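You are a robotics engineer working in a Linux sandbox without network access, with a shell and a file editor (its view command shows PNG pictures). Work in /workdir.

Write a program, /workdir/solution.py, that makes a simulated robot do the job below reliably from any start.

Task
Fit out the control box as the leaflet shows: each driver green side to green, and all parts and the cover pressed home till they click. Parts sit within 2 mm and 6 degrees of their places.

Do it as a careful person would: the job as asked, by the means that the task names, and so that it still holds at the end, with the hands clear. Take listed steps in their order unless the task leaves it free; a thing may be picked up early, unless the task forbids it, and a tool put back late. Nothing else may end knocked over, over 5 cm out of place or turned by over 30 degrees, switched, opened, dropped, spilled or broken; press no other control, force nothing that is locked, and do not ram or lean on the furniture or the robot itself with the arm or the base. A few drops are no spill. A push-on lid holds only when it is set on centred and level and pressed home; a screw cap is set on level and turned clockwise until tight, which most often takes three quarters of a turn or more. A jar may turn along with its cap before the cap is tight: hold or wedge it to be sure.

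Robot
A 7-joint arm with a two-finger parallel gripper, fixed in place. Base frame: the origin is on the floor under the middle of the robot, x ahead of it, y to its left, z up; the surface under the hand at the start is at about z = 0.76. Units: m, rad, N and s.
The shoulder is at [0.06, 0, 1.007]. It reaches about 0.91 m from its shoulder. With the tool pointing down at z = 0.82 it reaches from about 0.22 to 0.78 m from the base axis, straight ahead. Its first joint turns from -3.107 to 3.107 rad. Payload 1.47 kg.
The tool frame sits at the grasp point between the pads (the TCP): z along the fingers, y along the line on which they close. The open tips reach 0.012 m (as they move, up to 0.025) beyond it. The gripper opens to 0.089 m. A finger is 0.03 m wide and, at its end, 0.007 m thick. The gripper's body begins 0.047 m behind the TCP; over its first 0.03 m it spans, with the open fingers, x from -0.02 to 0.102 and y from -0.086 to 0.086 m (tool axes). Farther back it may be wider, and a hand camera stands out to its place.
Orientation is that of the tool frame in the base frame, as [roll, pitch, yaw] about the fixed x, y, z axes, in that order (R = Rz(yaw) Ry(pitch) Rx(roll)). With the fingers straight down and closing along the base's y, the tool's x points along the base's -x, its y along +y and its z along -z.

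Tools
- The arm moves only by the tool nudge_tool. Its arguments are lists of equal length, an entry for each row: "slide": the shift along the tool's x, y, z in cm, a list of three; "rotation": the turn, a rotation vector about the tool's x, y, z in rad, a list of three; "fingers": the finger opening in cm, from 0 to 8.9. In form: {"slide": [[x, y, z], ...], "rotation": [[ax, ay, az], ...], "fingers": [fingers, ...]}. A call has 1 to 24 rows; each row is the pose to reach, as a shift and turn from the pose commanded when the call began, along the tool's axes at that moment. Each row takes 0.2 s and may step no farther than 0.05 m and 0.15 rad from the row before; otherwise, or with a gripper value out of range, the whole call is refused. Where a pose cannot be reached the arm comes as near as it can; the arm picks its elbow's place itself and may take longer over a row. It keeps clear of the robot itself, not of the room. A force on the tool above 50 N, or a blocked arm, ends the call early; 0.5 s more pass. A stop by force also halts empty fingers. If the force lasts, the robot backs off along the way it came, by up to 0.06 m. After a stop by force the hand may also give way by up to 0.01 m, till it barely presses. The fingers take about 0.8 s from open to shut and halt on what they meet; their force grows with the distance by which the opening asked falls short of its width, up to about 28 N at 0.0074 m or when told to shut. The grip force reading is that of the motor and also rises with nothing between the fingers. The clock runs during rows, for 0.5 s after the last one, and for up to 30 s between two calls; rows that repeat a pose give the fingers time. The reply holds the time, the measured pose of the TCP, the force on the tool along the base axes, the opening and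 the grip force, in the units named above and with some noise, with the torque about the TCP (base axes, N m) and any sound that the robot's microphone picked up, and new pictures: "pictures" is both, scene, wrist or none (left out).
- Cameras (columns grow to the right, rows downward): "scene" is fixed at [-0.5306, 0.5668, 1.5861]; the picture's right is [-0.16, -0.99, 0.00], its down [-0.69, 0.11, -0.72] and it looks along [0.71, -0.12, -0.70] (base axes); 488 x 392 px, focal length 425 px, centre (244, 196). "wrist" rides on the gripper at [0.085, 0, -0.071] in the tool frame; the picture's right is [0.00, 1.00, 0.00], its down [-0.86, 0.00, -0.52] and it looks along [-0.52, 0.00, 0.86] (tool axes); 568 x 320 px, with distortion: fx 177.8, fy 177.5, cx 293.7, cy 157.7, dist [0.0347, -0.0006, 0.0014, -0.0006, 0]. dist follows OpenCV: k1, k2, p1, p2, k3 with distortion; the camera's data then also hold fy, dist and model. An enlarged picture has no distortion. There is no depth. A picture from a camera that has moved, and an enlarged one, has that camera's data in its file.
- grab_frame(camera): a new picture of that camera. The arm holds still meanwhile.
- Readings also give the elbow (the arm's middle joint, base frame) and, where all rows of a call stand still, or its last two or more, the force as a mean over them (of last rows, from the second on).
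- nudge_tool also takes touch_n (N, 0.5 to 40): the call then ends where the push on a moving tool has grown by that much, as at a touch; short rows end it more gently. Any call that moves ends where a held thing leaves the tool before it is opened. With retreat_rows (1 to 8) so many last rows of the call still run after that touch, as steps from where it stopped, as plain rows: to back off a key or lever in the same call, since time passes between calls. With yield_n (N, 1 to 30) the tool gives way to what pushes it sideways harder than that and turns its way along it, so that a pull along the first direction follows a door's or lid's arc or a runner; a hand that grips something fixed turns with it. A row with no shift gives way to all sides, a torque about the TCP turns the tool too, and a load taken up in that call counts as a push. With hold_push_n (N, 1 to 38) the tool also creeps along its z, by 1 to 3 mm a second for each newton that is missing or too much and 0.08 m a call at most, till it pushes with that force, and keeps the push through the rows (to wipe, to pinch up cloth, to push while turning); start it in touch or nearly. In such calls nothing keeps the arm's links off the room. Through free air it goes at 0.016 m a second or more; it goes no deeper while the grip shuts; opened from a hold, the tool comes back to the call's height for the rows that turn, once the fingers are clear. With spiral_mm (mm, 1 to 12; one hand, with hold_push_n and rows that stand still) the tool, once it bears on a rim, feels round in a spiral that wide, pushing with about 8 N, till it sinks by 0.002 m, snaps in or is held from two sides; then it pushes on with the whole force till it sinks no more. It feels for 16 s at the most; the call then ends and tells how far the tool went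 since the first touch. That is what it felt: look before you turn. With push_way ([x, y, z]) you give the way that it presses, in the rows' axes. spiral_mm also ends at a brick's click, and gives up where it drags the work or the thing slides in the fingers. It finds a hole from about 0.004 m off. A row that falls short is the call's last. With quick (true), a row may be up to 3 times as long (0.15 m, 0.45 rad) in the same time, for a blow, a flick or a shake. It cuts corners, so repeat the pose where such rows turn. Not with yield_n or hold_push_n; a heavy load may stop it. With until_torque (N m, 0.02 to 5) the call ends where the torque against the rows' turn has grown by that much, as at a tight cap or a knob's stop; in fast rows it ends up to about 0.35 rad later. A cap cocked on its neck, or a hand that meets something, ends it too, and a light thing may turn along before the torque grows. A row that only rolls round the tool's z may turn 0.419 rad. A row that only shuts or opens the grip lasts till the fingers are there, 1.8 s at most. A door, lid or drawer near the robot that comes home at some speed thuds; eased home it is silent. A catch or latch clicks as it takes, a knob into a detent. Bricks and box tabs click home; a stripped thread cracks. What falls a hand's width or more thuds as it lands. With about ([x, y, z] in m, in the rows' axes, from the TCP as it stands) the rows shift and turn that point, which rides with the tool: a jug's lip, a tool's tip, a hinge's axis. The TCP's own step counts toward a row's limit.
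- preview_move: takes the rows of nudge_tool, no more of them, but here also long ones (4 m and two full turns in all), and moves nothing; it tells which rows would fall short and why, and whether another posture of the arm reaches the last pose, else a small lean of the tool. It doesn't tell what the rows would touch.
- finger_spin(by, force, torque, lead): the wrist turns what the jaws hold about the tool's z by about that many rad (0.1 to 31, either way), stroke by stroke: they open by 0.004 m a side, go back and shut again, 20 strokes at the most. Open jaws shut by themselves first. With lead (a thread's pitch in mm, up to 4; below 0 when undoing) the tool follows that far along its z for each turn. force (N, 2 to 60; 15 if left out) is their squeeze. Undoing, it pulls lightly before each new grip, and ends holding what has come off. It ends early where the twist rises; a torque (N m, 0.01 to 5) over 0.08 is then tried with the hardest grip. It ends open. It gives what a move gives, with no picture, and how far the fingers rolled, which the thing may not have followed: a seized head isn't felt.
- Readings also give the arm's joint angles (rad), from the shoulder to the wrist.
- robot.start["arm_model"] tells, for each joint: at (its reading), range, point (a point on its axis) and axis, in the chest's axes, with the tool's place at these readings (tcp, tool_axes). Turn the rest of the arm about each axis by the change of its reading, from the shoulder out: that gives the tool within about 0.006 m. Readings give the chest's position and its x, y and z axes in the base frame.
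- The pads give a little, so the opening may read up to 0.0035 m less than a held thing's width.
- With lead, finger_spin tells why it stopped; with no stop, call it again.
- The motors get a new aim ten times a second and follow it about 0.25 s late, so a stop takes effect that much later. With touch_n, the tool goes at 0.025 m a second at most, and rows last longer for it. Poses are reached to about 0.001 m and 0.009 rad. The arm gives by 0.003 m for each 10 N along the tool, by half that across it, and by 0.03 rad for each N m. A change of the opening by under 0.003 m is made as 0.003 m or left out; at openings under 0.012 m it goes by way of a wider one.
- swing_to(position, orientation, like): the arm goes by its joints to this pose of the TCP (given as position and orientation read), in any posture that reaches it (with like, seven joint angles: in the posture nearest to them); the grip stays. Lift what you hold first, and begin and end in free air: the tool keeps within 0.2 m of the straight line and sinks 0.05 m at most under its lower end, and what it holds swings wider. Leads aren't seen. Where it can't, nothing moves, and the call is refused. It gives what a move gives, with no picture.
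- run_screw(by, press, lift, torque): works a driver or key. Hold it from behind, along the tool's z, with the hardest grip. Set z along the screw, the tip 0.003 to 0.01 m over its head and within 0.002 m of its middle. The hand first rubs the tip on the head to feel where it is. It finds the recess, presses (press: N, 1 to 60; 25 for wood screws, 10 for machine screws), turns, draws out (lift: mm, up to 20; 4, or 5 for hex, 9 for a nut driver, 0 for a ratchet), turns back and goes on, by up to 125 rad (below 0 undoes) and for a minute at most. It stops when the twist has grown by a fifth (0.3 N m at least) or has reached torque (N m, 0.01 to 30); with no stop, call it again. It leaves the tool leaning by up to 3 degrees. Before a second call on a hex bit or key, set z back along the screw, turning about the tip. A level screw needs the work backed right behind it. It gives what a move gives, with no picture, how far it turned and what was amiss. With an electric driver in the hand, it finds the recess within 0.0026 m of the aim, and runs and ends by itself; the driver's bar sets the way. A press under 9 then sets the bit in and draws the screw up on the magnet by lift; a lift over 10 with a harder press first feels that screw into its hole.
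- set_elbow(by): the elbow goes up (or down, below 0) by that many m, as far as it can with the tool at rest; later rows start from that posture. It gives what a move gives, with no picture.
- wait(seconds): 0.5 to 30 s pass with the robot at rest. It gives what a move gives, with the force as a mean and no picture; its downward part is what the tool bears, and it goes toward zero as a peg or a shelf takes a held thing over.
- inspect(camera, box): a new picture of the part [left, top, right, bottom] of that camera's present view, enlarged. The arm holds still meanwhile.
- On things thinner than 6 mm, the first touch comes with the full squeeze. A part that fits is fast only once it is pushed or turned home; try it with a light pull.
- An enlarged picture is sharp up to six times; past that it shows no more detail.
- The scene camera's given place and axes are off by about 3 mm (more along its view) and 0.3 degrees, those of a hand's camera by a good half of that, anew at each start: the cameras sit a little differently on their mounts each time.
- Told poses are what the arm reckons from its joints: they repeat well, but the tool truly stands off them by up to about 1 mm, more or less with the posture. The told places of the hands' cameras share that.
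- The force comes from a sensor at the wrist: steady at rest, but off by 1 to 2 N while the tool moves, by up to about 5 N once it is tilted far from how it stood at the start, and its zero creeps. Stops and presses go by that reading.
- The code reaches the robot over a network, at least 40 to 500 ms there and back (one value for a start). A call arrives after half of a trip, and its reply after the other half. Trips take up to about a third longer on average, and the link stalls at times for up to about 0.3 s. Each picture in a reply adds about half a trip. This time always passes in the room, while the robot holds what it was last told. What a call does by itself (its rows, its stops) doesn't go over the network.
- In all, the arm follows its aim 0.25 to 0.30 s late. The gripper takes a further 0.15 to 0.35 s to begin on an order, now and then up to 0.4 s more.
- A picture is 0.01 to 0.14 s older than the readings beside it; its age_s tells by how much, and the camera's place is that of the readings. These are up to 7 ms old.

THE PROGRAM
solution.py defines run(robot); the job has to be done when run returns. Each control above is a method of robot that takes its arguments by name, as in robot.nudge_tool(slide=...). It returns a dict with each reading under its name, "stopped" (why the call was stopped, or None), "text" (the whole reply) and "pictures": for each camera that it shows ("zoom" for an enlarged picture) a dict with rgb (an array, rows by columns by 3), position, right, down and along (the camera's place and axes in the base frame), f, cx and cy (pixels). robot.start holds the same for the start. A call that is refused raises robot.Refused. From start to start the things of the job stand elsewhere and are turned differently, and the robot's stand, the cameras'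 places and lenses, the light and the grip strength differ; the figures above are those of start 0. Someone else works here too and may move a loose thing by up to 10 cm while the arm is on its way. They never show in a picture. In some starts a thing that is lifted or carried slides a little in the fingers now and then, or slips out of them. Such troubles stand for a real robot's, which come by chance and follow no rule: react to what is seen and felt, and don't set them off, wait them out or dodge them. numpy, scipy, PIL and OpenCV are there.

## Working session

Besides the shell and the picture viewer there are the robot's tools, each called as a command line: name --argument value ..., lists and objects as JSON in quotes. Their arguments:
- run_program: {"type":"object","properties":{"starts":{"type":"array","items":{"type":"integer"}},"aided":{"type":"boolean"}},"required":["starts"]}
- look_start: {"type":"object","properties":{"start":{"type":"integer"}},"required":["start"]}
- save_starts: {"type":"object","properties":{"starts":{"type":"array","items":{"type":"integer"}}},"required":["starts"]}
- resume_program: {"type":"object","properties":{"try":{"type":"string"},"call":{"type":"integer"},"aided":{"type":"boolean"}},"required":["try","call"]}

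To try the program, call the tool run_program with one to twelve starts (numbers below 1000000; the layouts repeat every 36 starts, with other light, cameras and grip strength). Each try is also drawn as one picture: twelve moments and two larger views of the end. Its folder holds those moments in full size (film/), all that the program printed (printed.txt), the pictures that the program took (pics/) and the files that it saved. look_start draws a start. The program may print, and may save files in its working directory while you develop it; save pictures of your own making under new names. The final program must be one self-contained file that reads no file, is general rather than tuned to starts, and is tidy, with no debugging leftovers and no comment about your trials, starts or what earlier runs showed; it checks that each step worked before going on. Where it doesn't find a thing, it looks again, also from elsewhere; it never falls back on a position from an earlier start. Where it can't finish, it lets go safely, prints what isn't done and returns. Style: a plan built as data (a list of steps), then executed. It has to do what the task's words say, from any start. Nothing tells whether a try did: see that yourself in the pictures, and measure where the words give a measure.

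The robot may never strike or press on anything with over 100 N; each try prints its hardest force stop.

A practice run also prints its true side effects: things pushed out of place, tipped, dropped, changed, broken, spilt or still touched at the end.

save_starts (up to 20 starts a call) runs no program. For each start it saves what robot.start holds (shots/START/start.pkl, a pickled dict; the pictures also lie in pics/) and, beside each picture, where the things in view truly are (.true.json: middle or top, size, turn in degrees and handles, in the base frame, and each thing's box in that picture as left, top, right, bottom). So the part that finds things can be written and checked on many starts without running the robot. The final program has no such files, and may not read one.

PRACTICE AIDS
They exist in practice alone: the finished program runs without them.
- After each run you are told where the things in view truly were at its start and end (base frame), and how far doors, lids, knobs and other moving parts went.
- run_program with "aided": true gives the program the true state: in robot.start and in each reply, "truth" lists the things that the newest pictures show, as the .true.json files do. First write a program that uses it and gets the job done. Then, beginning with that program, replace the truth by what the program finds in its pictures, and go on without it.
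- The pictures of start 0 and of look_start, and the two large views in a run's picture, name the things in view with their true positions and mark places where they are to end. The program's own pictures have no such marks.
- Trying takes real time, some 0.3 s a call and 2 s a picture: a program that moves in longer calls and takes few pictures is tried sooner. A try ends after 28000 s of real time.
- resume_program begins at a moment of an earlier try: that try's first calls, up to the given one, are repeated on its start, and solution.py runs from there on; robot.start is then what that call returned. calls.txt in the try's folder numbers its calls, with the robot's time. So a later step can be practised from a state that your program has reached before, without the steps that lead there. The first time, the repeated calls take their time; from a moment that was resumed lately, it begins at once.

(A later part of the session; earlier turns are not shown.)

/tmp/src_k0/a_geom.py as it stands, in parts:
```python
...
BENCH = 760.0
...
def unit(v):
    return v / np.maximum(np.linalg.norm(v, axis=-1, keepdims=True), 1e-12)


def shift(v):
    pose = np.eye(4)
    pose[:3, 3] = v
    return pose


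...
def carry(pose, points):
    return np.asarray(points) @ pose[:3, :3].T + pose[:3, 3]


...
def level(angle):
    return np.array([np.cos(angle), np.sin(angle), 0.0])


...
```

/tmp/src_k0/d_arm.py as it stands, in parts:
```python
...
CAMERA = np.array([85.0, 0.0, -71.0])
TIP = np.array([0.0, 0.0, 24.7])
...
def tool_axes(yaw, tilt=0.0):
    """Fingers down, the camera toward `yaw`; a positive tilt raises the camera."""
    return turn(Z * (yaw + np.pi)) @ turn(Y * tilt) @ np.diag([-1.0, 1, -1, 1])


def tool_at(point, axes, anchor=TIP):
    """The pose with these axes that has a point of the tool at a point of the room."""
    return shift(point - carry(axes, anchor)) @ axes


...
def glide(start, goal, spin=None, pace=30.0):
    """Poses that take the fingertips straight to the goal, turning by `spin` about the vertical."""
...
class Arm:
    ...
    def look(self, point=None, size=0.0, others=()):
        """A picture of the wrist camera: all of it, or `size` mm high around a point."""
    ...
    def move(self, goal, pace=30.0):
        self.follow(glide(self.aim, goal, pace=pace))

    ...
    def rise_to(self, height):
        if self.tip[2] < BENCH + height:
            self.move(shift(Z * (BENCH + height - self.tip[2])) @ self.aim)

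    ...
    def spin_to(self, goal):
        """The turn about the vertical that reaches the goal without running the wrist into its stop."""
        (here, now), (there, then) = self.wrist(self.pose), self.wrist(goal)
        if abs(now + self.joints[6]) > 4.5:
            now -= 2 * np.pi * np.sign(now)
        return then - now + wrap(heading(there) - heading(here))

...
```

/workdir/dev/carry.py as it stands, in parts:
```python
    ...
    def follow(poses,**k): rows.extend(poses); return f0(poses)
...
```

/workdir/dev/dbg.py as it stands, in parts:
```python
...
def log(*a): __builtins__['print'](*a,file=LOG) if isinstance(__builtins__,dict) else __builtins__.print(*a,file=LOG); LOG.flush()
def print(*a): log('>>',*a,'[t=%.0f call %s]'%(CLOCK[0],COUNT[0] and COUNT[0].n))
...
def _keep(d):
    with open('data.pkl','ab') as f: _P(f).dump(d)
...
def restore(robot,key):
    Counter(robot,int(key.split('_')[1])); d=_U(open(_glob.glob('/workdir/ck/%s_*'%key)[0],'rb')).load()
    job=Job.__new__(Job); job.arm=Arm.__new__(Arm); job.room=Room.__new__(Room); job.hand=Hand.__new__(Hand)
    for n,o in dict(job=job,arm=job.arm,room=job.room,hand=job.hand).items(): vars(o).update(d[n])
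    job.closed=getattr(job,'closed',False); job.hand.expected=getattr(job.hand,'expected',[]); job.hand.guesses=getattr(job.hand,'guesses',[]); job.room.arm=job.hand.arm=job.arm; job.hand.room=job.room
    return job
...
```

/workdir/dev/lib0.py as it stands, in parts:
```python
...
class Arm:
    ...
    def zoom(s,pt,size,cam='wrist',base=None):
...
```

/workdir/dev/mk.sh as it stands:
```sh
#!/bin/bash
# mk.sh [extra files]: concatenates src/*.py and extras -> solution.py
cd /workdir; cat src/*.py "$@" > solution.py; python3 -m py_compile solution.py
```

```bash
cd /workdir && cat dev/zp.py dev/pics.py; ls runs/056_start27 runs/056_start27/pics | head -40; grep -n -v '^   held\|^   box\|^   rim\|^   press' runs/056_start27/log.txt | cut -c1-230 | head -150
```

```text
import sys,cv2,json,glob,numpy as np
# zp.py run t0 t1 [stride] -> /tmp/m.png : the program's own pictures between two robot times
run,t0,t1=sys.argv[1],float(sys.argv[2]),float(sys.argv[3]); st=int(sys.argv[4]) if len(sys.argv)>4 else 1
T={int(l.split()[0]):float(l.split()[1]) for l in open('/workdir/runs/%s/calls.txt'%run)}
ims=[]
for f in sorted(glob.glob('/workdir/runs/%s/pics/*zoom.png'%run),key=lambda f:int(f.split('/')[-1].split('_')[0])):
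    n=int(f.split('/')[-1].split('_')[0]); t=T.get(n-1,-1)
    if t0<=t<=t1:
        im=cv2.resize(cv2.imread(f),(256,144),interpolation=cv2.INTER_AREA)
        for c,w in (((0,0,0),3),((255,255,255),1)): cv2.putText(im,'%d %.0fs'%(n,t),(3,13),0,0.42,c,w)
        ims.append(im)
ims=ims[::st][:48]; ims+=[0*ims[0]]*(-len(ims)%6)
cv2.imwrite('/tmp/m.png',np.concatenate([np.concatenate(ims[i:i+6],1) for i in range(0,len(ims),6)]))
import sys,cv2,numpy as np
# pics.py run:idx ... -> /tmp/m.png
ims=[]
for a in sys.argv[1:]:
    r,i=a.split(':'); P=np.load('/workdir/runs/%s/ov.npy'%r)
    lo,hi=(i.split('-')*2)[:2]; ims+=list(P[int(lo):int(hi)+1])
ims+=[0*ims[0]]*(-len(ims)%6)
cv2.imwrite('/tmp/m.png',np.concatenate([np.concatenate(ims[i:i+6],1) for i in range(0,len(ims),6)]))
runs/056_start27:
calls.txt
data.pkl
film
film.png
log.txt
ov.npy
ov0.png
ov1.png
pics
printed.txt
solution.py

runs/056_start27/pics:
000_scene.json
000_scene.png
000_wrist.json
000_wrist.png
007_zoom.json
007_zoom.png
009_zoom.json
009_zoom.png
012_zoom.json
012_zoom.png
013_zoom.json
013_zoom.png
014_zoom.json
014_zoom.png
017_zoom.json
017_zoom.png
018_zoom.json
018_zoom.png
019_zoom.json
019_zoom.png
022_zoom.json
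022_zoom.png
023_zoom.json
023_zoom.png
039_zoom.json
039_zoom.png
1:>> look the bench over [t=0 call 0]
2:   survey
3:     SHORT 128 0.15 q [ 0.36 -2.02  0.32  3.16  0.55  1.29 -0.25] twist -0.60 tip [239. 168. 984.] call 22
4:     travel to [238. 167. 858.] z [ 0.6   0.5  -0.62] cam 0.6 risk 0.0 stopped at [239. 168. 984.] z [ 0.52  0.43 -0.74] cam 0.6 risk 0.0 q [ 0.36 -2.02  0.32  3.16  0.55  1.29 -0.25] call 22 clamp [array([609., 377., 760.])]
5:>>   the arm fell short [t=55 call 22]
6:   survey
7:stage [641. -38. 760.] head 0.94 edge [240. 240. 760.] cover [553.  76. 760.] box [368. 263. 760.] mount [0.6 0.  3.6]
8:>> bring the box within reach [t=102 call 47]
9:>> fit the X driver [t=102 call 47]
10:== ck 59187_47
11:  examine [468. 318. 768.] 0.60 [475. 321. 768.] tilt 102 head -155 err 0.6,0 pic 0
12:   grasp 3.2 tip [465. 316. 763.] z [ 0.14  0.06 -0.99] cam 0.4 open 30/20 cov 0.67 strain 0.0 risk 0.0 0.0
13:   gripped w 20.5 held [10.7 -0.  21.5]
14:   weight 0.08
15:  examine [637. -42. 767.] 0.56 [641. -38. 768.] tilt 102 head -127 err 0.6,0 pic 1
16:   gripped w 20.5 held [-6.2  0.  25.8]
17:  examine [647. -32. 771.] 0.51 [649. -30. 766.] tilt 0 head 53 err 0.8,0 pic 2
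18:   grasp -2.9 tip [649. -30. 766.] z [-0.  0. -1.] cam 0.9 open 30/20 cov 0.90 strain 0.1 risk 0.0 0.0
19:   gripped w 20.5 held [-0.1  0.  24.7]
20:   weight 0.24
27:     STOP stopped in row 3: the force on the tool passed its limit at 50 N (the  ['heard: snap'] tip [340. 219. 788.] F [-16.46 -17.16  97.79] w 20.5
30:   sits True share 0.80 sup 0.36 [-0. -1. -1.] pic 6
31:>> fit the Y driver [t=311 call 136]
32:== ck 59187_136
33:  examine [124. 416. 768.] 0.53 [117. 414. 769.] tilt 102 head 19 err 0.5,0 pic 7
34:   grasp 0.3 tip [119. 415. 761.] z [ 0.  0. -1.] cam 0.3 open 30/20 cov 0.95 strain 0.1 risk 0.0 0.0
35:   gripped w 20.5 held [-2.3 -0.  16.8]
36:   weight 0.03
37:     UNTANGLE [-0.53 -0.36  1.98  2.4   0.55  0.67  0.7 ] -> [ 1.38  0.1   0.05  1.4  -0.    1.64  0.01]
38:     carried up to 363 cpu 0.4
39:  examine [637. -43. 767.] 0.57 [641. -39. 768.] tilt 102 head -127 err 0.3,0 pic 8
40:   gripped w 20.5 held [-6.5 -0.  26.7]
41:  examine [647. -31. 771.] 0.49 [648. -31. 765.] tilt 0 head 53 err 0.5,0 pic 9
42:   grasp -1.0 tip [648. -31. 766.] z [-0.  0. -1.] cam 0.9 open 30/20 cov 0.90 strain 0.1 risk 0.0 0.0
43:   gripped w 20.5 held [ 0.3  0.  24.8]
44:   weight -0.02
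53:   sits True share 0.86 sup 0.38 [-1. -1. -1.] pic 13
54:>> fit the Z driver [t=539 call 233]
55:== ck 59187_233
56:  examine [277. 549. 768.] 0.07 [284. 551. 766.] tilt 11 head -5 err 261.4,-91 pic 14
57:  examine [336. 472. 768.] 0.00 [335. 473. 768.] tilt 102 head -110 err 193.1,0 pic 15
58:  examine [282. 550. 768.] 0.00 [263. 556. 771.] tilt 83 head -2 err 278.0,-19 pic 16
59:   survey
60:  examine [656. 235. 768.] 0.00 [666. 231. 772.] tilt 104 head -8 err 262.7,2 pic 17
61:  examine [417. 202. 768.] 0.00   pic 17
62:   survey
63:  examine [526. 450. 768.] 0.48 [527. 442. 768.] tilt 102 head 103 err 0.5,0 pic 18
64:   grasp 8.5 tip [529. 442. 770.] z [ 0.31 -0.47 -0.83] cam 2.2 open 36/26 cov 0.35 strain 0.2 risk 0.6 0.0
65:     STOP None ['heard: thud'] tip [529. 443. 841.] F [-1.1  -0.42  2.87] w 27.599999999999998
66:   gripped w 20.5 held [ 2.9 -0.8 24.7]
67:   weight 0.38
68:     MOVED test cradle clamp [560. 430. 847.] -> [641. 350. 800.] call 331
69:     MOVED test cradle [611. 386. 776.] -> [642. 356. 776.] call 335
70:  examine [638. -42. 767.] 0.52 [642. -34. 768.] tilt 102 head -110 err 0.4,0 pic 19
71:   grasp 1.0 tip [640. -40. 761.] z [ 0.  0. -1.] cam 1.2 open 30/20 cov 0.89 strain 0.1 risk 0.0 0.0
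72:   gripped w 20.5 held [ 6.5 -0.  17.7]
73:   weight 0.39
74:  examine [638. -43. 767.] 0.57 [641. -38. 768.] tilt 102 head -128 err 0.6,0 pic 20
75:   gripped w 20.5 held [-6.5 -0.  26.8]
76:  examine [647. -31. 771.] 0.49 [648. -31. 765.] tilt 0 head 52 err 0.7,0 pic 21
77:   grasp -0.5 tip [648. -31. 766.] z [-0.  0. -1.] cam -2.2 open 30/20 cov 0.90 strain 0.4 risk 0.0 0.0
78:   gripped w 20.5 held [-0.  -0.  24.8]
79:   weight 0.13
88:   sits True share 0.86 sup 0.29 [ 0.  0. -1.] pic 25
89:>> fit the extruder driver [t=978 call 420]
90:== ck 59187_420
91:  examine [330. 468. 768.] 0.55 [335. 473. 769.] tilt 102 head -110 err 0.6,0 pic 26
92:   grasp 2.5 tip [334. 470. 761.] z [ 0.  0. -1.] cam 1.2 open 30/20 cov 0.95 strain 0.0 risk 0.1 2.0
93:   gripped w 20.5 held [ 2.6 -0.  17.1]
94:   weight 0.14
95:  examine [637. -43. 767.] 0.50 [640. -38. 768.] tilt 102 head -126 err 0.2,0 pic 27
96:   gripped w 20.5 held [-6.5  0.  26.2]
97:  examine [648. -32. 771.] 0.60 [649. -31. 766.] tilt 0 head 55 err 0.3,0 pic 28
98:   grasp -2.5 tip [649. -31. 766.] z [-0.  0. -1.] cam -2.2 open 30/20 cov 0.90 strain 0.4 risk 0.0 0.0
99:   gripped w 20.5 held [ 0.9  0.  25. ]
100:   weight 0.43
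109:   sits True share 0.86 sup 0.29 [-0.  0. -1.] pic 32
110:>> fit the 10 A fuse [t=1202 call 514]
111:== ck 59187_514
112:  examine [173. 509. 768.] 0.57 [167. 510. 762.] tilt 69 head -14 err 1.0,0 pic 33
113:   grasp 14.9 tip [163. 516. 769.] z [-0.39  0.21 -0.9 ] cam -0.7 open 27/22 cov 0.15 strain 0.2 risk 0.6 0.0
114:   SHOVE [167. 510. 762.] -> [109. 449. 763.] z [-0.21  0.21 -0.96]
115:  examine [109. 449. 763.] 0.00   pic 33
116:  examine [170. 506. 768.] 0.58 [164. 509. 762.] tilt 86 head -11 err 0.4,-1 pic 34
117:   grasp 13.2 tip [160. 514. 767.] z [-0.37  0.22 -0.9 ] cam -0.5 open 32/22 cov 0.22 strain 0.2 risk 1.6 0.0
118:   SHOVE [164. 509. 762.] -> [107. 448. 763.] z [-0.21  0.21 -0.96]
119:  examine [107. 448. 763.] 0.00   pic 34
120:  examine [154. 501. 768.] 0.55 [143. 506. 762.] tilt 86 head -15 err 0.4,-1 pic 35
121:   grasp 24.5 tip [141. 506. 769.] z [-0.55  0.14 -0.83] cam -0.3 open 29/19 cov 0.24 strain 0.1 risk 14.3 1.1
122:     travel to [163. 528. 803.] z [ 0.34  0.59 -0.73] cam 1.0 risk 16.0 stopped at [163. 527. 862.] z [ 0.34  0.59 -0.74] cam 1.0 risk 9.8 q [ 0.8   0.11  0.56  2.36 -1.72  0.25  1.92] call 575 clamp [array([614., 376., 760.])
123:>>   something is in the way [t=1378 call 575]
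124:     MOVED control box leaflet [  3. 679. 893.] -> [ 14. 694. 893.] call 590
125:   survey
126:stage [621. -77. 760.] head 0.90 edge [249. 232. 760.] cover [553.  75. 760.] box [367. 263. 760.] mount [0.4 0.2 3.3]
127:== ck 59187_601
128:  examine [146. 505. 762.] 0.52 [148. 506. 762.] tilt 89 head -33 err 0.7,2 pic 36
129:   grasp 41.0 tip [156. 511. 769.] z [ 0.3   0.48 -0.83] cam -2.1 open 23/18 cov 0.16 strain 1.8 risk 23.5 2.0
130:     early touch 34.1 [-0.7 -0.2  1.2]
131:>>   the hand came down on something [t=1466 call 614]
132:== ck 59187_616
133:     MOVED control box leaflet [ 14. 694. 893.] -> [ 17. 699. 893.] call 621
134:  examine [151. 505. 762.] 0.52 [150. 506. 762.] tilt 89 head -35 err 0.3,2 pic 37
135:   grasp 36.1 tip [149. 507. 764.] z [-0.08  0.15 -0.99] cam -0.6 open 24/19 cov 0.19 strain 0.3 risk 12.8 12.9
136:     travel to [169. 525. 803.] z [ 0.34  0.59 -0.73] cam 1.0 risk 7.1 stopped at [170. 526. 843.] z [ 0.34  0.59 -0.73] cam 1.1 risk 7.2 q [ 0.69  0.18  0.66  2.34 -1.88  0.29  2.04] call 629 clamp []
137:>>   something is in the way [t=1510 call 629]
138:   survey
139:stage [608. -62. 760.] head 0.90 edge [249. 232. 760.] cover [552.  75. 760.] box [367. 263. 760.] mount [0.4 0.2 3.5]
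140:== ck 59187_655
141:  examine [153. 504. 762.] 0.57 [151. 506. 762.] tilt 86 head -35 err 0.5,-1 pic 38
142:   grasp 20.5 tip [149. 507. 769.] z [-0.46  0.32 -0.83] cam -0.6 open 29/19 cov 0.23 strain 0.2 risk 11.0 0.0
143:     early touch 31.8 [-0.3 -0.1  0.3]
144:>>   the fingers came down on something [t=1597 call 669]
145:== ck 59187_671
146:  examine [153. 504. 762.] 0.60 [151. 506. 762.] tilt 86 head -35 err 0.5,-1 pic 39
147:   grasp 23.5 tip [151. 509. 763.] z [-0.09  0.12 -0.99] cam -1.0 open 32/22 cov 0.43 strain 0.4 risk 9.1 8.0
148:     early touch 35.1 [-1.3  0.2 -0.2]
149:>>   the fingers came down on something [t=1639 call 685]
150:== ck 59187_687
151:     MOVED control box leaflet [ 17. 700. 893.] -> [ 19. 705. 893.] call 692
152:  examine [153. 504. 762.] 0.59 [151. 506. 762.] tilt 86 head -35 err 0.5,-1 pic 40
153:   grasp 24.7 tip [149. 512. 769.] z [-0.32  0.46 -0.83] cam -1.0 open 32/22 cov 0.16 strain 0.2 risk 11.4 0.0
154:   SHOVE [151. 506. 762.] -> [115. 464. 762.] z [ 0.48  0.48 -0.74]
155:  examine [115. 464. 762.] 0.53 [117. 490. 762.] tilt 86 head -44 err 0.3,-1 pic 41
156:   grasp 8.2 tip [115. 491. 765.] z [-0.21  0.21 -0.96] cam 2.4 open 29/19 cov 0.33 strain 0.1 risk 0.2 2.0
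157:   gripped w 19.1 held [-2.3 -0.  27.5]
158:   weight -0.06
159:     carried up to 155 cpu 1.6
160:  examine [607. -64. 762.] 0.68 [608. -62. 762.] tilt 86 head -128 err 0.5,-1 pic 42
161:   gripped w 19.1 held [-12.  -0.  30.]
170:   sits True share 0.96 sup 0.45 [-1.  1. -1.] pic 46
171:>> fit the 20 A fuse [t=1892 call 786]
172:== ck 59187_786
173:  examine [427. 357. 768.] 0.64 [428. 353. 762.] tilt 86 head 96 err 0.6,-1 pic 47
174:   grasp 1.4 tip [427. 359. 761.] z [ 0.  0. -1.] cam 1.7 open 29/19 cov 0.77 strain 0.1 risk 0.0 0.0
175:   gripped w 19.1 held [-6.2 -0.  23.4]
176:   weight 0.31
177:  examine [606. -65. 762.] 0.86 [608. -62. 762.] tilt 86 head -128 err 0.5,-1 pic 48
178:   gripped w 19.1 held [-12.4   0.   30.2]
187:   sits True share 0.94 sup 0.52 [-0.  1. -0.] pic 52
188:>> fit the bed relay [t=2072 call 863]
189:== ck 59187_863
190:  examine [276. 555. 768.] 0.46 [264. 555. 768.] tilt 90 head -7 err 0.6,0 pic 53
191:   grasp 3.0 tip [277. 553. 761.] z [ 0.  0. -1.] cam -0.1 open 32/22 cov 0.85 strain 0.1 risk 0.0 2.0
192:   gripped w 22.3 held [-12.9  -0.   18.6]
193:   weight 0.34
194:  examine [602. -69. 768.] 0.56 [608. -62. 768.] tilt 90 head -128 err 0.9,0 pic 54
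195:   gripped w 22.3 held [-5.7  0.  33.1]
204:   sits True share 0.96 sup 0.42 [0. 0. 0.] pic 58
205:>> put on the cover [t=2258 call 941]
206:== ck 59187_941
```

```bash
cd /workdir && sed -n 21,30p runs/056_start27/log.txt | cut -c1-330; grep -h 'STOP' runs/0[45]*/log.txt | grep 'passed its limit' | sed 's/stopped in row//; s/the force on the tool passed its limit at//' | cut -c1-200 | tail -80; cat runs/056_start27/printed.txt | tail -20
```

```text
   held 0.42 d [ 0.2 -0.1 -0.6] [ 0.1 -0.2  0. ] tilt 0.2/0 err [-0. -1. -1.] pic 3
   box True 0.50 d [ 0.4 -0.3  0.2] [-0.   0.  -0.1]
   box True 0.48 d [-0.  -0.1 -0.4] [-0.   0.  -0.1]
   held 0.37 d [-0.1 -0.  -0.2] [-0.  -0.1 -0. ] tilt 0.3/0 err [-0. -0. -1.] pic 4
   held 0.36 d [ 0.  -0.  -0.1] [ 0.  -0.1 -0.1] tilt 0.1/1 err [-0. -0. -0.] pic 5
   rim d [ 0.4 -0.   0.3]
     STOP stopped in row 3: the force on the tool passed its limit at 50 N (the  ['heard: snap'] tip [340. 219. 788.] F [-16.46 -17.16  97.79] w 20.5
   press (True, np.float64(5.2)) z0 793.5 0.6@4 1.6@8 1.9@11 1.8@14 3.4@15 4.2@22 5.8@98 side 24
   press (False, np.float64(1.3)) z0 804.2 0.1@5 0.2@10 1.1@13 1.2@17 1.3@20 1.3@26 1.4@30 1.4@36 side 2
   sits True share 0.80 sup 0.36 [-0. -1. -1.] pic 6
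     STOP  3:  50 N (the  ['heard: snap'] tip [695.  19. 788.] F [ 1.    0.01 21.33] w 20.400000000000002
     STOP  2:  50 N (the  ['heard: snap'] tip [591.  43. 788.] F [0.3 0.7 0. ] w 20.400000000000002
     STOP  3:  50 N (the  ['heard: snap'] tip [506. 143. 788.] F [ 1.22 -0.75 24.66] w 20.299999999999997
     STOP  2:  50 N (the  ['heard: snap'] tip [629.  85. 788.] F [0.2 1.2 0.3] w 20.5
     STOP  3:  50 N (the  ['heard: snap'] tip [667.  -5. 803.] F [-0.75  1.4  33.58] w 0.0
     STOP  3:  50 N (the  ['heard: snap'] tip [611.  45. 787.] F [ 0.03  0.27 24.15] w 20.400000000000002
     STOP  3:  50 N (the  ['heard: snap'] tip [731.  34. 788.] F [-0.34 -1.28 25.31] w 20.5
     STOP  3:  50 N (the  ['heard: snap'] tip [595. -35. 788.] F [ 0.14  0.47 20.2 ] w 20.400000000000002
     STOP  3:  50 N (the  ['heard: snap'] tip [463. 338. 788.] F [ 0.08 -1.78 29.6 ] w 20.400000000000002
     STOP  3:  50 N (the  ['heard: snap'] tip [464. 337. 788.] F [ 0.35  0.24 28.58] w 20.400000000000002
     STOP  2:  50 N (the  ['heard: snap'] tip [533. 134. 787.] F [0.4 0.1 0. ] w 20.400000000000002
     STOP  3:  50 N (the  ['heard: snap'] tip [609.  78. 804.] F [ 3.54  0.11 27.07] w 0.0
     STOP  3:  50 N (the  ['heard: snap'] tip [340. 219. 788.] F [-16.46 -17.16  97.79] w 20.5
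     STOP  3:  50 N (the  [] tip [342. 250. 788.] F [ 0.95 -0.86 34.49] w 20.299999999999997
     STOP  21:  50 N (the [] tip [559. 452. 893.] F [-6.19 13.21 46.15] w 31.099999999999998
```

```bash
cd /workdir && python3 - <<'E'
import cv2,numpy as np,glob
fs=sorted(glob.glob('runs/056_start27/pics/*zoom.png'),key=lambda f:int(f.split('/')[-1].split('_')[0]))
print([f.split('/')[-1][:3] for f in fs[:40]])
ims=[cv2.imread(f) for f in fs[:10]]
print([i.shape for i in ims])
ims=[ims[k] for k in (1,2,4,5,6,7)]
ims=[cv2.resize(i,(768,432)) for i in ims]
cv2.imwrite('/tmp/m.png',np.concatenate([np.concatenate(ims[i:i+2],1) for i in range(0,6,2)]))
E
```

```text
['007', '009', '012', '013', '014', '017', '018', '019', '022', '023', '039', '040', '043', '044', '045', '048', '049', '050', '053', '054', '057', '058', '061', '062', '065', '066', '067', '069', '088', '089', '090', '093', '113', '114', '115', '117', '128', '129', '133', '134']
[(319, 568, 3), (319, 568, 3), (319, 568, 3), (319, 568, 3), (319, 568, 3), (319, 568, 3), (319, 568, 3), (319, 568, 3), (319, 568, 3), (319, 568, 3)]
```

View /tmp/m.png

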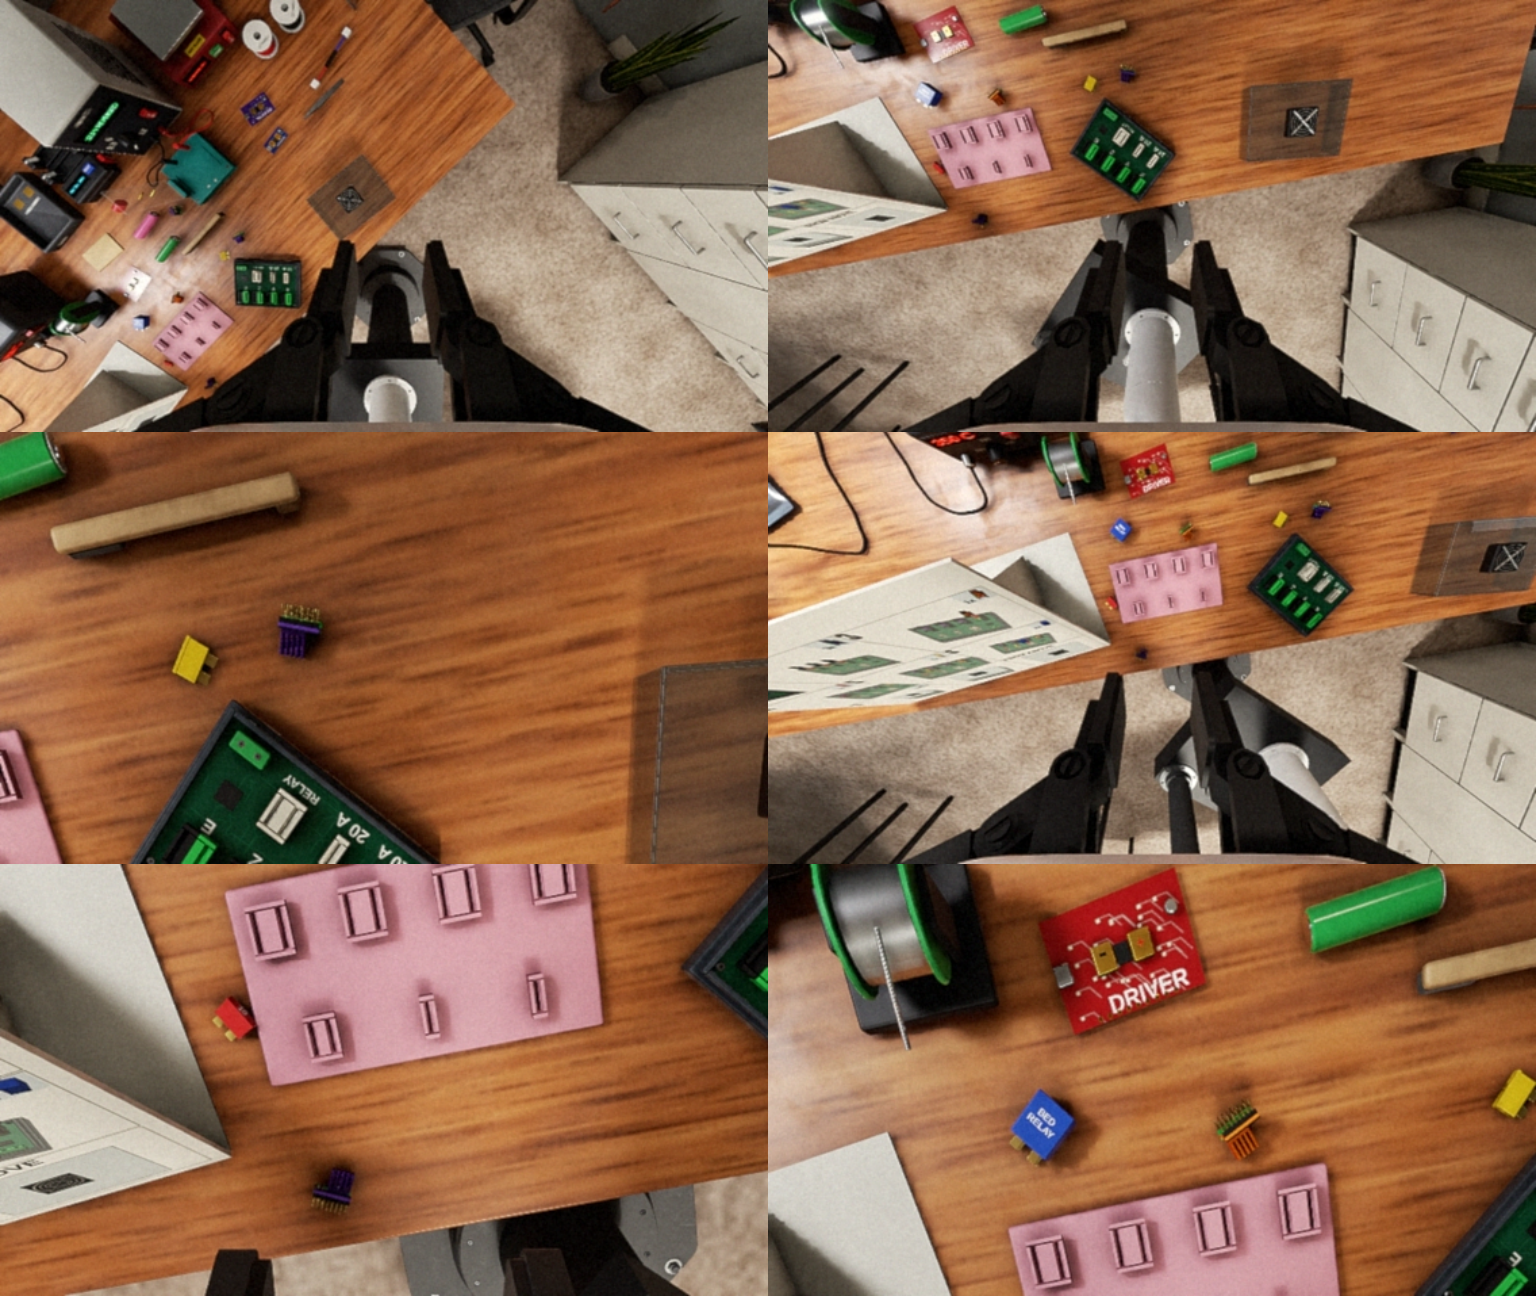

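```bash
cd /workdir && sed -n 115,130p runs/056_start27/calls.txt | cut -c1-260; echo; grep -h '^   press' runs/0[45]*/log.txt | python3 -c "
import sys,re
import numpy as np
M=[]
for l in sys.stdin:
    f=[int(x) for x in re.findall(r'@(-?\d+)',l)]
    if f: M.append(max(f))
M=np.array(M); print(len(M),np.sort(M)[-30:])
"; grep -h '^   press' runs/05[26]*/log.txt | cut -c1-220 | head -60
```

```text
115 272.8 s nudge_tool
116 274.5 s nudge_tool
117 276.2 s nudge_tool
118 277.6 s nudge_tool
119 279.2 s nudge_tool
120 281.4 s nudge_tool
121 283.5 s nudge_tool
122 285.9 s nudge_tool
123 288.1 s nudge_tool
124 291.0 s nudge_tool
125 292.7 s nudge_tool
126 294.4 s nudge_tool
127 296.1 s nudge_tool
128 297.8 s nudge_tool
129 299.4 s nudge_tool
130 301.1 s nudge_tool

554 [38 38 38 38 38 38 39 39 39 39 40 40 40 40 40 40 41 41 41 41 41 41 42 42
 43 46 46 47 47 98]
   press (True, np.float64(4.8)) z0 793.2 0.5@4 0.9@6 1.4@10 1.9@13 2.0@16 2.6@18 3.1@21 5.3@29 side 2
   press (False, np.float64(1.9)) z0 805.1 -0.0@3 0.3@7 0.5@9 1.4@12 1.6@16 1.7@19 1.8@23 1.8@26 1.9@29 1.9@32 1.9@35 side 2
   press (True, np.float64(5.0)) z0 793.2 0.3@4 1.0@7 1.4@10 1.5@13 1.6@16 1.7@18 1.8@23 4.2@23 5.3@24 side 2
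   press (False, np.float64(2.5)) z0 805.8 0.2@3 0.3@7 0.8@10 1.0@12 2.2@15 2.4@18 2.5@21 2.5@25 2.6@28 2.7@32 2.7@35 side 2
   press (True, np.float64(4.7)) z0 792.9 0.4@4 0.8@6 1.2@10 1.7@13 2.1@15 5.1@14 side 2
   press (False, np.float64(1.5)) z0 804.6 -0.0@3 0.2@7 1.1@9 1.3@13 1.3@15 1.4@19 1.4@22 1.5@26 1.5@29 1.5@33 1.5@35 side 1
   press (True, np.float64(4.6)) z0 793.0 0.5@4 0.9@6 1.4@10 2.6@11 2.7@14 2.8@18 5.1@17 side 2
   press (False, np.float64(1.6)) z0 804.8 0.1@3 0.1@7 1.3@8 1.5@12 1.5@16 1.6@18 1.6@23 1.6@24 1.7@30 1.7@32 1.7@35 side 3
   press (True, np.float64(6.0)) z0 797.5 0.8@4 1.5@8 1.9@11 2.8@13 2.8@16 6.8@16 side 2
   press (False, np.float64(0.3)) z0 799.2 0.1@4 0.2@9 0.3@11 0.5@16 0.5@18 0.3@21 0.3@26 0.4@28 0.4@34 side 2
   press (True, np.float64(6.8)) z0 798.0 0.9@2 2.0@6 2.5@8 2.9@11 4.4@14 4.8@16 7.7@15 side 4
   press (False, np.float64(0.4)) z0 799.3 0.2@4 0.3@9 0.4@11 0.5@15 0.5@18 0.5@21 0.5@26 0.6@29 0.6@33 0.6@36 side 2
   press (True, np.float64(6.8)) z0 801.1 0.9@3 1.8@6 2.3@9 2.6@12 3.1@16 3.4@20 3.9@22 4.0@27 7.7@23 side 2
   press (False, np.float64(0.2)) z0 811.9 0.0@5 -0.0@9 0.1@11 0.1@17 0.1@19 0.1@24 0.1@28 0.1@32 0.2@35 side 2
   press (True, np.float64(1.1)) z0 821.1 0.1@4 0.2@9 0.2@12 0.3@14 0.3@19 0.4@22 1.2@25 1.2@28 1.2@33 1.2@35 side 2
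   press (True, np.float64(4.9)) z0 792.8 0.8@5 1.1@7 1.4@12 1.6@15 2.7@16 5.7@14 side 3
   press (False, np.float64(1.2)) z0 803.9 0.1@4 0.5@8 1.0@11 1.1@15 1.1@18 1.2@23 1.2@25 1.2@30 1.3@33 1.3@36 side 2
   press (True, np.float64(4.9)) z0 792.8 0.7@5 1.0@6 1.4@10 2.7@12 3.2@15 5.6@14 side 3
   press (False, np.float64(0.9)) z0 803.6 0.1@4 0.5@8 0.8@11 0.9@15 0.9@18 1.0@22 1.0@26 1.0@30 1.0@33 1.0@38 side 2
   press (True, np.float64(5.5)) z0 793.3 0.6@5 1.2@7 1.4@10 2.0@15 3.2@16 3.5@19 3.8@22 6.1@0 side 2
   press (False, np.float64(1.1)) z0 803.7 0.1@4 0.4@9 0.6@12 0.9@14 1.0@20 1.1@23 1.1@25 1.2@32 1.2@34 side 4
   press (True, np.float64(5.0)) z0 793.6 1.3@4 1.6@7 1.9@10 2.6@12 2.7@16 2.9@19 6.3@17 side 3
   press (False, np.float64(0.9)) z0 803.6 0.1@4 -0.0@8 0.5@10 0.7@15 0.8@18 0.9@23 0.9@26 0.9@31 1.0@33 1.0@38 side 3
   press (True, np.float64(4.7)) z0 795.6 0.3@4 1.7@6 2.4@10 5.0@9 side 3
   press (False, np.float64(0.7)) z0 798.9 0.1@4 0.3@9 0.4@13 0.5@18 0.5@21 0.7@24 0.7@29 0.7@32 0.8@37 side 2
   press (True, np.float64(4.7)) z0 796.1 0.2@4 0.7@7 1.3@10 4.9@8 side 2
   press (False, np.float64(0.4)) z0 798.8 0.1@4 0.3@8 0.4@11 0.5@17 0.5@19 0.5@23 0.4@28 0.4@30 0.5@35 side 3
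   press (True, np.float64(6.4)) z0 801.2 0.9@2 2.2@6 2.6@7 2.9@11 3.7@14 3.8@18 7.3@13 side 3
   press (False, np.float64(0.1)) z0 811.5 0.0@6 -0.0@9 -0.0@12 0.1@15 0.1@19 0.1@23 0.1@26 0.2@30 0.2@33 0.1@38 side 4
   press (True, np.float64(3.7)) z0 825.5 0.2@3 0.5@6 0.7@10 0.9@15 1.9@16 2.0@21 2.0@24 2.1@28 2.1@32 2.3@34 3.9@36 side 4
   press (True, np.float64(5.2)) z0 792.7 0.3@4 0.5@6 0.9@9 1.7@11 3.0@13 5.5@12 side 2
   press (False, np.float64(0.8)) z0 803.6 0.1@3 0.4@6 0.5@9 0.7@13 0.8@16 0.8@19 0.8@22 0.8@25 0.9@29 0.9@31 0.9@35 side 3
   press (True, np.float64(5.3)) z0 793.1 0.4@4 1.0@6 1.3@9 1.5@12 1.7@14 2.5@17 2.6@19 4.1@20 5.7@22 side 2
   press (False, np.float64(1.2)) z0 804.1 0.2@3 0.3@7 0.4@9 0.5@13 1.0@16 1.1@19 1.2@22 1.3@26 1.3@28 1.3@31 1.3@34 1.4@37 side 3
   press (True, np.float64(5.5)) z0 793.2 0.4@4 1.2@6 1.4@8 1.9@11 2.1@14 2.1@17 3.3@20 5.9@20 side 2
   press (False, np.float64(1.3)) z0 804.1 0.1@3 0.2@6 0.2@9 1.1@12 1.2@14 1.3@18 1.3@21 1.3@24 1.4@26 1.4@29 1.4@33 1.4@35 side 2
   press (True, np.float64(5.3)) z0 793.1 0.4@3 1.1@6 1.3@8 1.6@12 1.9@14 2.8@17 2.9@20 3.2@22 5.7@23 side 2
   press (False, np.float64(1.7)) z0 804.6 0.2@2 0.2@6 0.3@9 1.2@12 1.6@14 1.7@17 1.8@21 1.8@22 1.9@26 1.9@29 1.9@33 1.9@35 side 3
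   press (True, np.float64(5.8)) z0 796.5 0.3@3 1.0@6 1.3@9 1.6@12 2.3@14 2.6@18 6.1@14 side 3
   press (False, np.float64(0.6)) z0 798.8 0.1@3 0.2@7 0.3@10 0.4@14 0.4@17 0.5@21 0.5@24 0.5@27 0.7@30 0.7@34 side 3
   press (True, np.float64(4.9)) z0 796.7 0.9@4 1.3@7 2.1@9 2.0@12 5.8@10 side 2
   press (False, np.float64(0.4)) z0 798.9 0.1@3 0.2@7 0.3@10 0.4@15 0.4@16 0.5@21 0.5@24 0.5@28 0.5@31 0.5@34 0.5@38 side 4
   press (True, np.float64(6.0)) z0 800.2 0.4@3 1.0@6 1.2@8 1.5@11 1.9@15 2.3@17 2.5@20 2.8@23 6.4@21 side 1
   press (False, np.float64(0.1)) z0 811.7 0.1@3 0.1@7 0.1@10 0.1@13 0.2@16 0.2@20 0.2@22 0.2@27 0.2@29 0.2@34 side 3
   press (True, np.float64(1.2)) z0 823.5 2.8@-2 2.9@2 3.0@7 3.0@9 3.0@12 3.1@16 3.2@18 3.9@21 4.0@23 4.0@27 4.0@30 4.0@34 4.0@36 side 5
   press (False, np.float64(4.8)) z0 792.8 0.3@4 0.9@6 1.2@9 1.3@12 1.5@15 1.5@18 1.7@22 3.8@22 4.0@26 5.1@27 5.1@30 5.1@34 5.1@37 5.1@41 side 2
   press (True, np.float64(3.9)) z0 807.8 0.4@4 0.7@7 0.7@10 0.9@13 1.1@16 1.5@18 2.1@21 2.4@22 4.3@27 side 4
   press (True, np.float64(5.4)) z0 793.1 0.3@4 0.8@7 1.1@10 1.5@13 2.5@14 2.5@19 2.6@22 5.7@20 side 2
   press (False, np.float64(1.5)) z0 804.3 -0.0@3 0.2@7 0.3@10 1.1@12 1.2@16 1.3@19 1.3@23 1.4@24 1.4@30 1.4@33 1.5@36 side 3
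   press (True, np.float64(4.9)) z0 792.7 0.5@4 1.2@7 1.7@10 2.6@11 3.1@14 5.4@14 side 1
   press (False, np.float64(1.6)) z0 804.1 -0.2@4 -0.1@7 0.7@9 1.1@12 1.2@15 1.2@20 1.2@21 1.3@26 1.3@29 1.3@32 1.4@35 side 3
   press (True, np.float64(3.9)) z0 792.2 0.7@4 1.1@6 1.3@9 2.0@12 2.1@16 4.6@14 side 2
   press (False, np.float64(1.7)) z0 804.6 0.1@3 0.1@7 1.5@8 1.5@11 1.5@15 1.6@18 1.6@22 1.7@25 1.7@28 1.7@31 1.7@33 1.8@38 side 2
   press (True, np.float64(5.7)) z0 796.9 0.6@5 1.1@7 1.5@10 1.8@13 2.4@16 2.6@19 6.3@16 side 3
   press (False, np.float64(0.5)) z0 799.0 0.1@4 0.2@8 0.3@11 0.4@15 0.4@18 0.5@21 0.5@26 0.6@29 0.6@32 0.6@35 side 2
   press (True, np.float64(4.4)) z0 795.7 0.1@4 0.7@8 1.2@10 4.5@9 side 2
   press (False, np.float64(0.4)) z0 798.8 0.1@4 0.2@9 0.3@11 0.4@15 0.4@18 0.5@22 0.5@25 0.5@28 0.5@32 0.5@35 side 3
   press (True, np.float64(5.5)) z0 799.7 0.8@4 1.3@6 1.5@10 1.7@13 2.5@16 2.6@20 6.3@16 side 2
   press (False, np.float64(0.2)) z0 811.7 0.0@4 -0.0@8 0.1@11 0.1@15 0.1@18 0.1@22 0.1@25 0.1@30 0.2@33 0.2@36 side 3
   press (True, np.float64(1.3)) z0 821.1 0.1@3 0.1@8 0.2@11 0.2@13 0.4@18 1.4@18 1.4@23 1.4@26 1.4@30 1.4@33 1.4@36 side 3
```

```bash
cd /workdir && sed -n 104,137p runs/056_start27/calls.txt | tr '\n' ';'; for r in runs/0[2-5]*/; do [ -f $r/log.txt ] && echo "$(basename $r) $(grep -c '^   press' $r/log.txt) $(grep 'STOP' $r/log.txt | grep -c 'limit.*snap')"; done | awk '{split($1,a,"_"); n[a[1]]+=$2; s[a[1]]+=$3} END{for(k in n) print k,n[k],s[k]}' | sort
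```

```text
104 253.5 s inspect;105 254.4 s inspect;106 257.1 s nudge_tool;107 259.4 s nudge_tool;108 259.9 s inspect;109 262.4 s nudge_tool;110 264.0 s nudge_tool;111 266.1 s nudge_tool;112 267.8 s nudge_tool;113 269.5 s nudge_tool;114 271.2 s nudge_tool;115 272.8 s nudge_tool;116 274.5 s nudge_tool;117 276.2 s nudge_tool;118 277.6 s nudge_tool;119 279.2 s nudge_tool;120 281.4 s nudge_tool;121 283.5 s nudge_tool;122 285.9 s nudge_tool;123 288.1 s nudge_tool;124 291.0 s nudge_tool;125 292.7 s nudge_tool;126 294.4 s nudge_tool;127 296.1 s nudge_tool;128 297.8 s nudge_tool;129 299.4 s nudge_tool;130 301.1 s nudge_tool;131 302.8 s nudge_tool;132 304.5 s nudge_tool;133 306.5 s nudge_tool;134 308.6 s nudge_tool;135 311.0 s nudge_tool;136 311.6 s inspect;137 316.4 s nudge_tool;020 2 0
021 20 1
022 24 0
023 0 0
024 0 0
025 0 0
026 26 2
027 20 2
028 34 0
029 30 1
030 49 3
031 3 0
032 0 0
033 1 0
035 0 0
036 0 0
037 54 1
038 0 0
039 60 1
040 4 0
041 90 2
042 92 2
043 89 2
045 79 2
046 2 0
048 0 0
049 0 0
050 75 1
052 93 3
056 30 1
```

```bash
cd /workdir && cp -r src old/src_ctx11
cat > dev/r.py <<'E'
def run(robot):
    job=restore(robot,'59187_47'); arm,room=job.arm,job.room
    views=[]
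    def shot(cam,target,yaw,size):
        way=unit(target-cam)
        tilt=np.arcsin(way@level(yaw))+0.544
        goal=tool_at(cam,tool_axes(yaw,tilt*0+0.2),CAMERA)
        arm.rise_to(330)
        up=shift(Z*max(0,BENCH+330-carry(goal,TIP)[2]))@goal
        arm.follow(glide(arm.aim,up,arm.spin_to(goal))); arm.move(goal)
        views.append(arm.look()); views.append(arm.look(target,size))
        log(arm.pose[:3,3],[t for t in TRUTH['t'] if t['name'] in('test cradle','test cradle clamp','control box leaflet')])
    c=np.array([600,400,810.]); e=room.edge
    for d,yaw in (((-200,0,260),0.785),((-80,-190,260),0.785),((-110,170,270),0.785),((0,0,290),0.785)):
        shot(c+e[:3,:3]@d,c,yaw,230)
    c=np.array([150,580,860.])
    for d,yaw in (((-30,-280,230),1.2),((60,-200,320),1.2),((-200,-150,270),1.0),((0,0,400),1.0)):
        shot(c+e[:3,:3]@d,c,yaw,420)
    _keep(dict(kind='views',views=views,edge=e))
E
bash dev/mk.sh dev/dbg.py dev/r.py
```

```text
(no output)
```

resume_program --try "056_start27" --call 47 --aided true

```text
start 27: the program ran to its end; ended at 178 s after 40 calls; force stops 0; side effects: none; picture: runs/058_start27/film.png
truly, at the start (base frame, m): control box middle [0.368, 0.263, 0.774], turned 87.0 degrees; motor driver middle [0.122, 0.416, 0.767], turned 19.0 degrees; motor driver middle [0.525, 0.448, 0.767], turned 103.0 degrees; motor driver middle [0.469, 0.318, 0.767], turned -155.0 degrees; extruder driver middle [0.333, 0.467, 0.767], turned -110.0 degrees; ten-amp fuse middle [0.17, 0.509, 0.764], turned 154.0 degrees; twenty-amp fuse middle [0.427, 0.356, 0.762], turned -85.0 degrees; bed relay middle [0.274, 0.554, 0.768], turned 174.0 degrees; fan cover middle [0.552, 0.075, 0.789], turned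 -52.0 degrees; antistatic holder middle [0.249, 0.447, 0.766], turned -45.0 degrees; driver board middle [0.364, 0.562, 0.764], turned -37.0 degrees; lithium cell middle [0.445, 0.472, 0.769], turned -40.0 degrees; solder reel middle [0.298, 0.638, 0.796], turned -45.0 degrees; flux brush middle [0.477, 0.393, 0.769], turned -45.0 degrees; test cradle clamp middle [0.56, 0.43, 0.847], turned to 105.0 degrees (shut 0.0, open 105.0); soldering station power switch middle [0.293, 0.712, 0.819], turned to -12.0 degrees (shut -12.0, open 12.0)
truly, at the end (base frame, m): control box middle [0.368, 0.263, 0.774], turned 87.0 degrees; motor driver middle [0.122, 0.416, 0.767], turned 19.0 degrees; motor driver middle [0.525, 0.448, 0.767], turned 103.0 degrees; motor driver middle [0.469, 0.318, 0.767], turned -155.0 degrees; extruder driver middle [0.333, 0.467, 0.767], turned -110.0 degrees; ten-amp fuse middle [0.17, 0.509, 0.764], turned 154.0 degrees; twenty-amp fuse middle [0.427, 0.356, 0.762], turned -85.0 degrees; bed relay middle [0.274, 0.554, 0.768], turned 174.0 degrees; fan cover middle [0.552, 0.075, 0.789], turned -52.0 degrees; control box leaflet middle [0.004, 0.679, 0.893], turned -39.0 degrees; antistatic holder middle [0.249, 0.447, 0.766], turned -45.0 degrees
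truly, parts that move: test cradle clamp turns from 0 (shut) to 105 (open) degrees: 105 at the start, 105 to 105 on the way, 105 at the end; soldering station power switch turns from -12 (shut) to 12 (open) degrees: -12 at the start, -12 to -12 on the way, -12 at the end; bench power supply power switch turns from -12 (shut) to 12 (open) degrees: -12 at the start, -12 to -12 on the way, -12 at the end; bench power supply volts dial turns from 0 (shut) to 270 (open) degrees: 0 at the start, 0 to 0 on the way, 0 at the end
```

```bash
cd /workdir && cat runs/058_start27/log.txt | cut -c1-600 | head -5; python3 - <<'E'
import cv2,numpy as np,glob
fs=sorted(glob.glob('runs/058_start27/pics/*zoom.png'),key=lambda f:int(f.split('/')[-1].split('_')[0]))
print(len(fs))
ims=[cv2.resize(cv2.imread(f),(768,432),interpolation=cv2.INTER_CUBIC) for f in fs[-16:][1::2]]
cv2.imwrite('/tmp/m.png',np.concatenate([np.concatenate(ims[i:i+2],1) for i in range(0,8,2)]))
E
```

```text
[409.7 209.  982.9] [{'name': 'test cradle clamp', 'centre': [0.56, 0.43, 0.847], 'handles': [[0.546, 0.444, 0.875]], 'moves': 'turns', 'axis': [-0.71, -0.71, 0.0], 'pivot': [0.573, 0.417, 0.796], 'now': 105.0, 'shut_open': [0.0, 105.0]}, {'name': 'test cradle', 'centre': [0.611, 0.386, 0.776], 'size': [0.11, 0.1, 0.032], 'yaw': -45.0, 'tilt': 0, 'foot_top_z': [0.76, 0.792]}]
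[629.9 160.4 983.3] [{'name': 'test cradle clamp', 'centre': [0.56, 0.43, 0.847], 'handles': [[0.546, 0.444, 0.875]], 'moves': 'turns', 'axis': [-0.71, -0.71, 0.0], 'pivot': [0.573, 0.417, 0.796], 'now': 105.0, 'shut_open': [0.0, 105.0]}]
[352.2 394.2 993.6] [{'name': 'test cradle clamp', 'centre': [0.56, 0.43, 0.847], 'handles': [[0.546, 0.444, 0.875]], 'moves': 'turns', 'axis': [-0.71, -0.71, 0.0], 'pivot': [0.573, 0.417, 0.796], 'now': 105.0, 'shut_open': [0.0, 105.0]}]
[ 550.2  351.2 1013.7] [{'name': 'test cradle clamp', 'centre': [0.56, 0.43, 0.847], 'handles': [[0.546, 0.444, 0.875]], 'moves': 'turns', 'axis': [-0.71, -0.71, 0.0], 'pivot': [0.573, 0.417, 0.796], 'now': 105.0, 'shut_open': [0.0, 105.0]}, {'name': 'test cradle', 'centre': [0.611, 0.386, 0.776], 'size': [0.11, 0.1, 0.032], 'yaw': -45.0, 'tilt': 0, 'foot_top_z': [0.76, 0.792]}]
[ 301.9  295.7 1003.3] [{'name': 'test cradle clamp', 'centre': [0.56, 0.43, 0.847], 'handles': [[0.546, 0.444, 0.875]], 'moves': 'turns', 'axis': [-0.71, -0.71, 0.0], 'pivot': [0.573, 0.417, 0.796], 'now': 105.0, 'shut_open': [0.0, 105.0]}, {'name': 'test cradle', 'centre': [0.611, 0.386, 0.776], 'size': [0.11, 0.1, 0.032], 'yaw': -45.0, 'tilt': 0, 'foot_top_z': [0.76, 0.792]}]
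17
```

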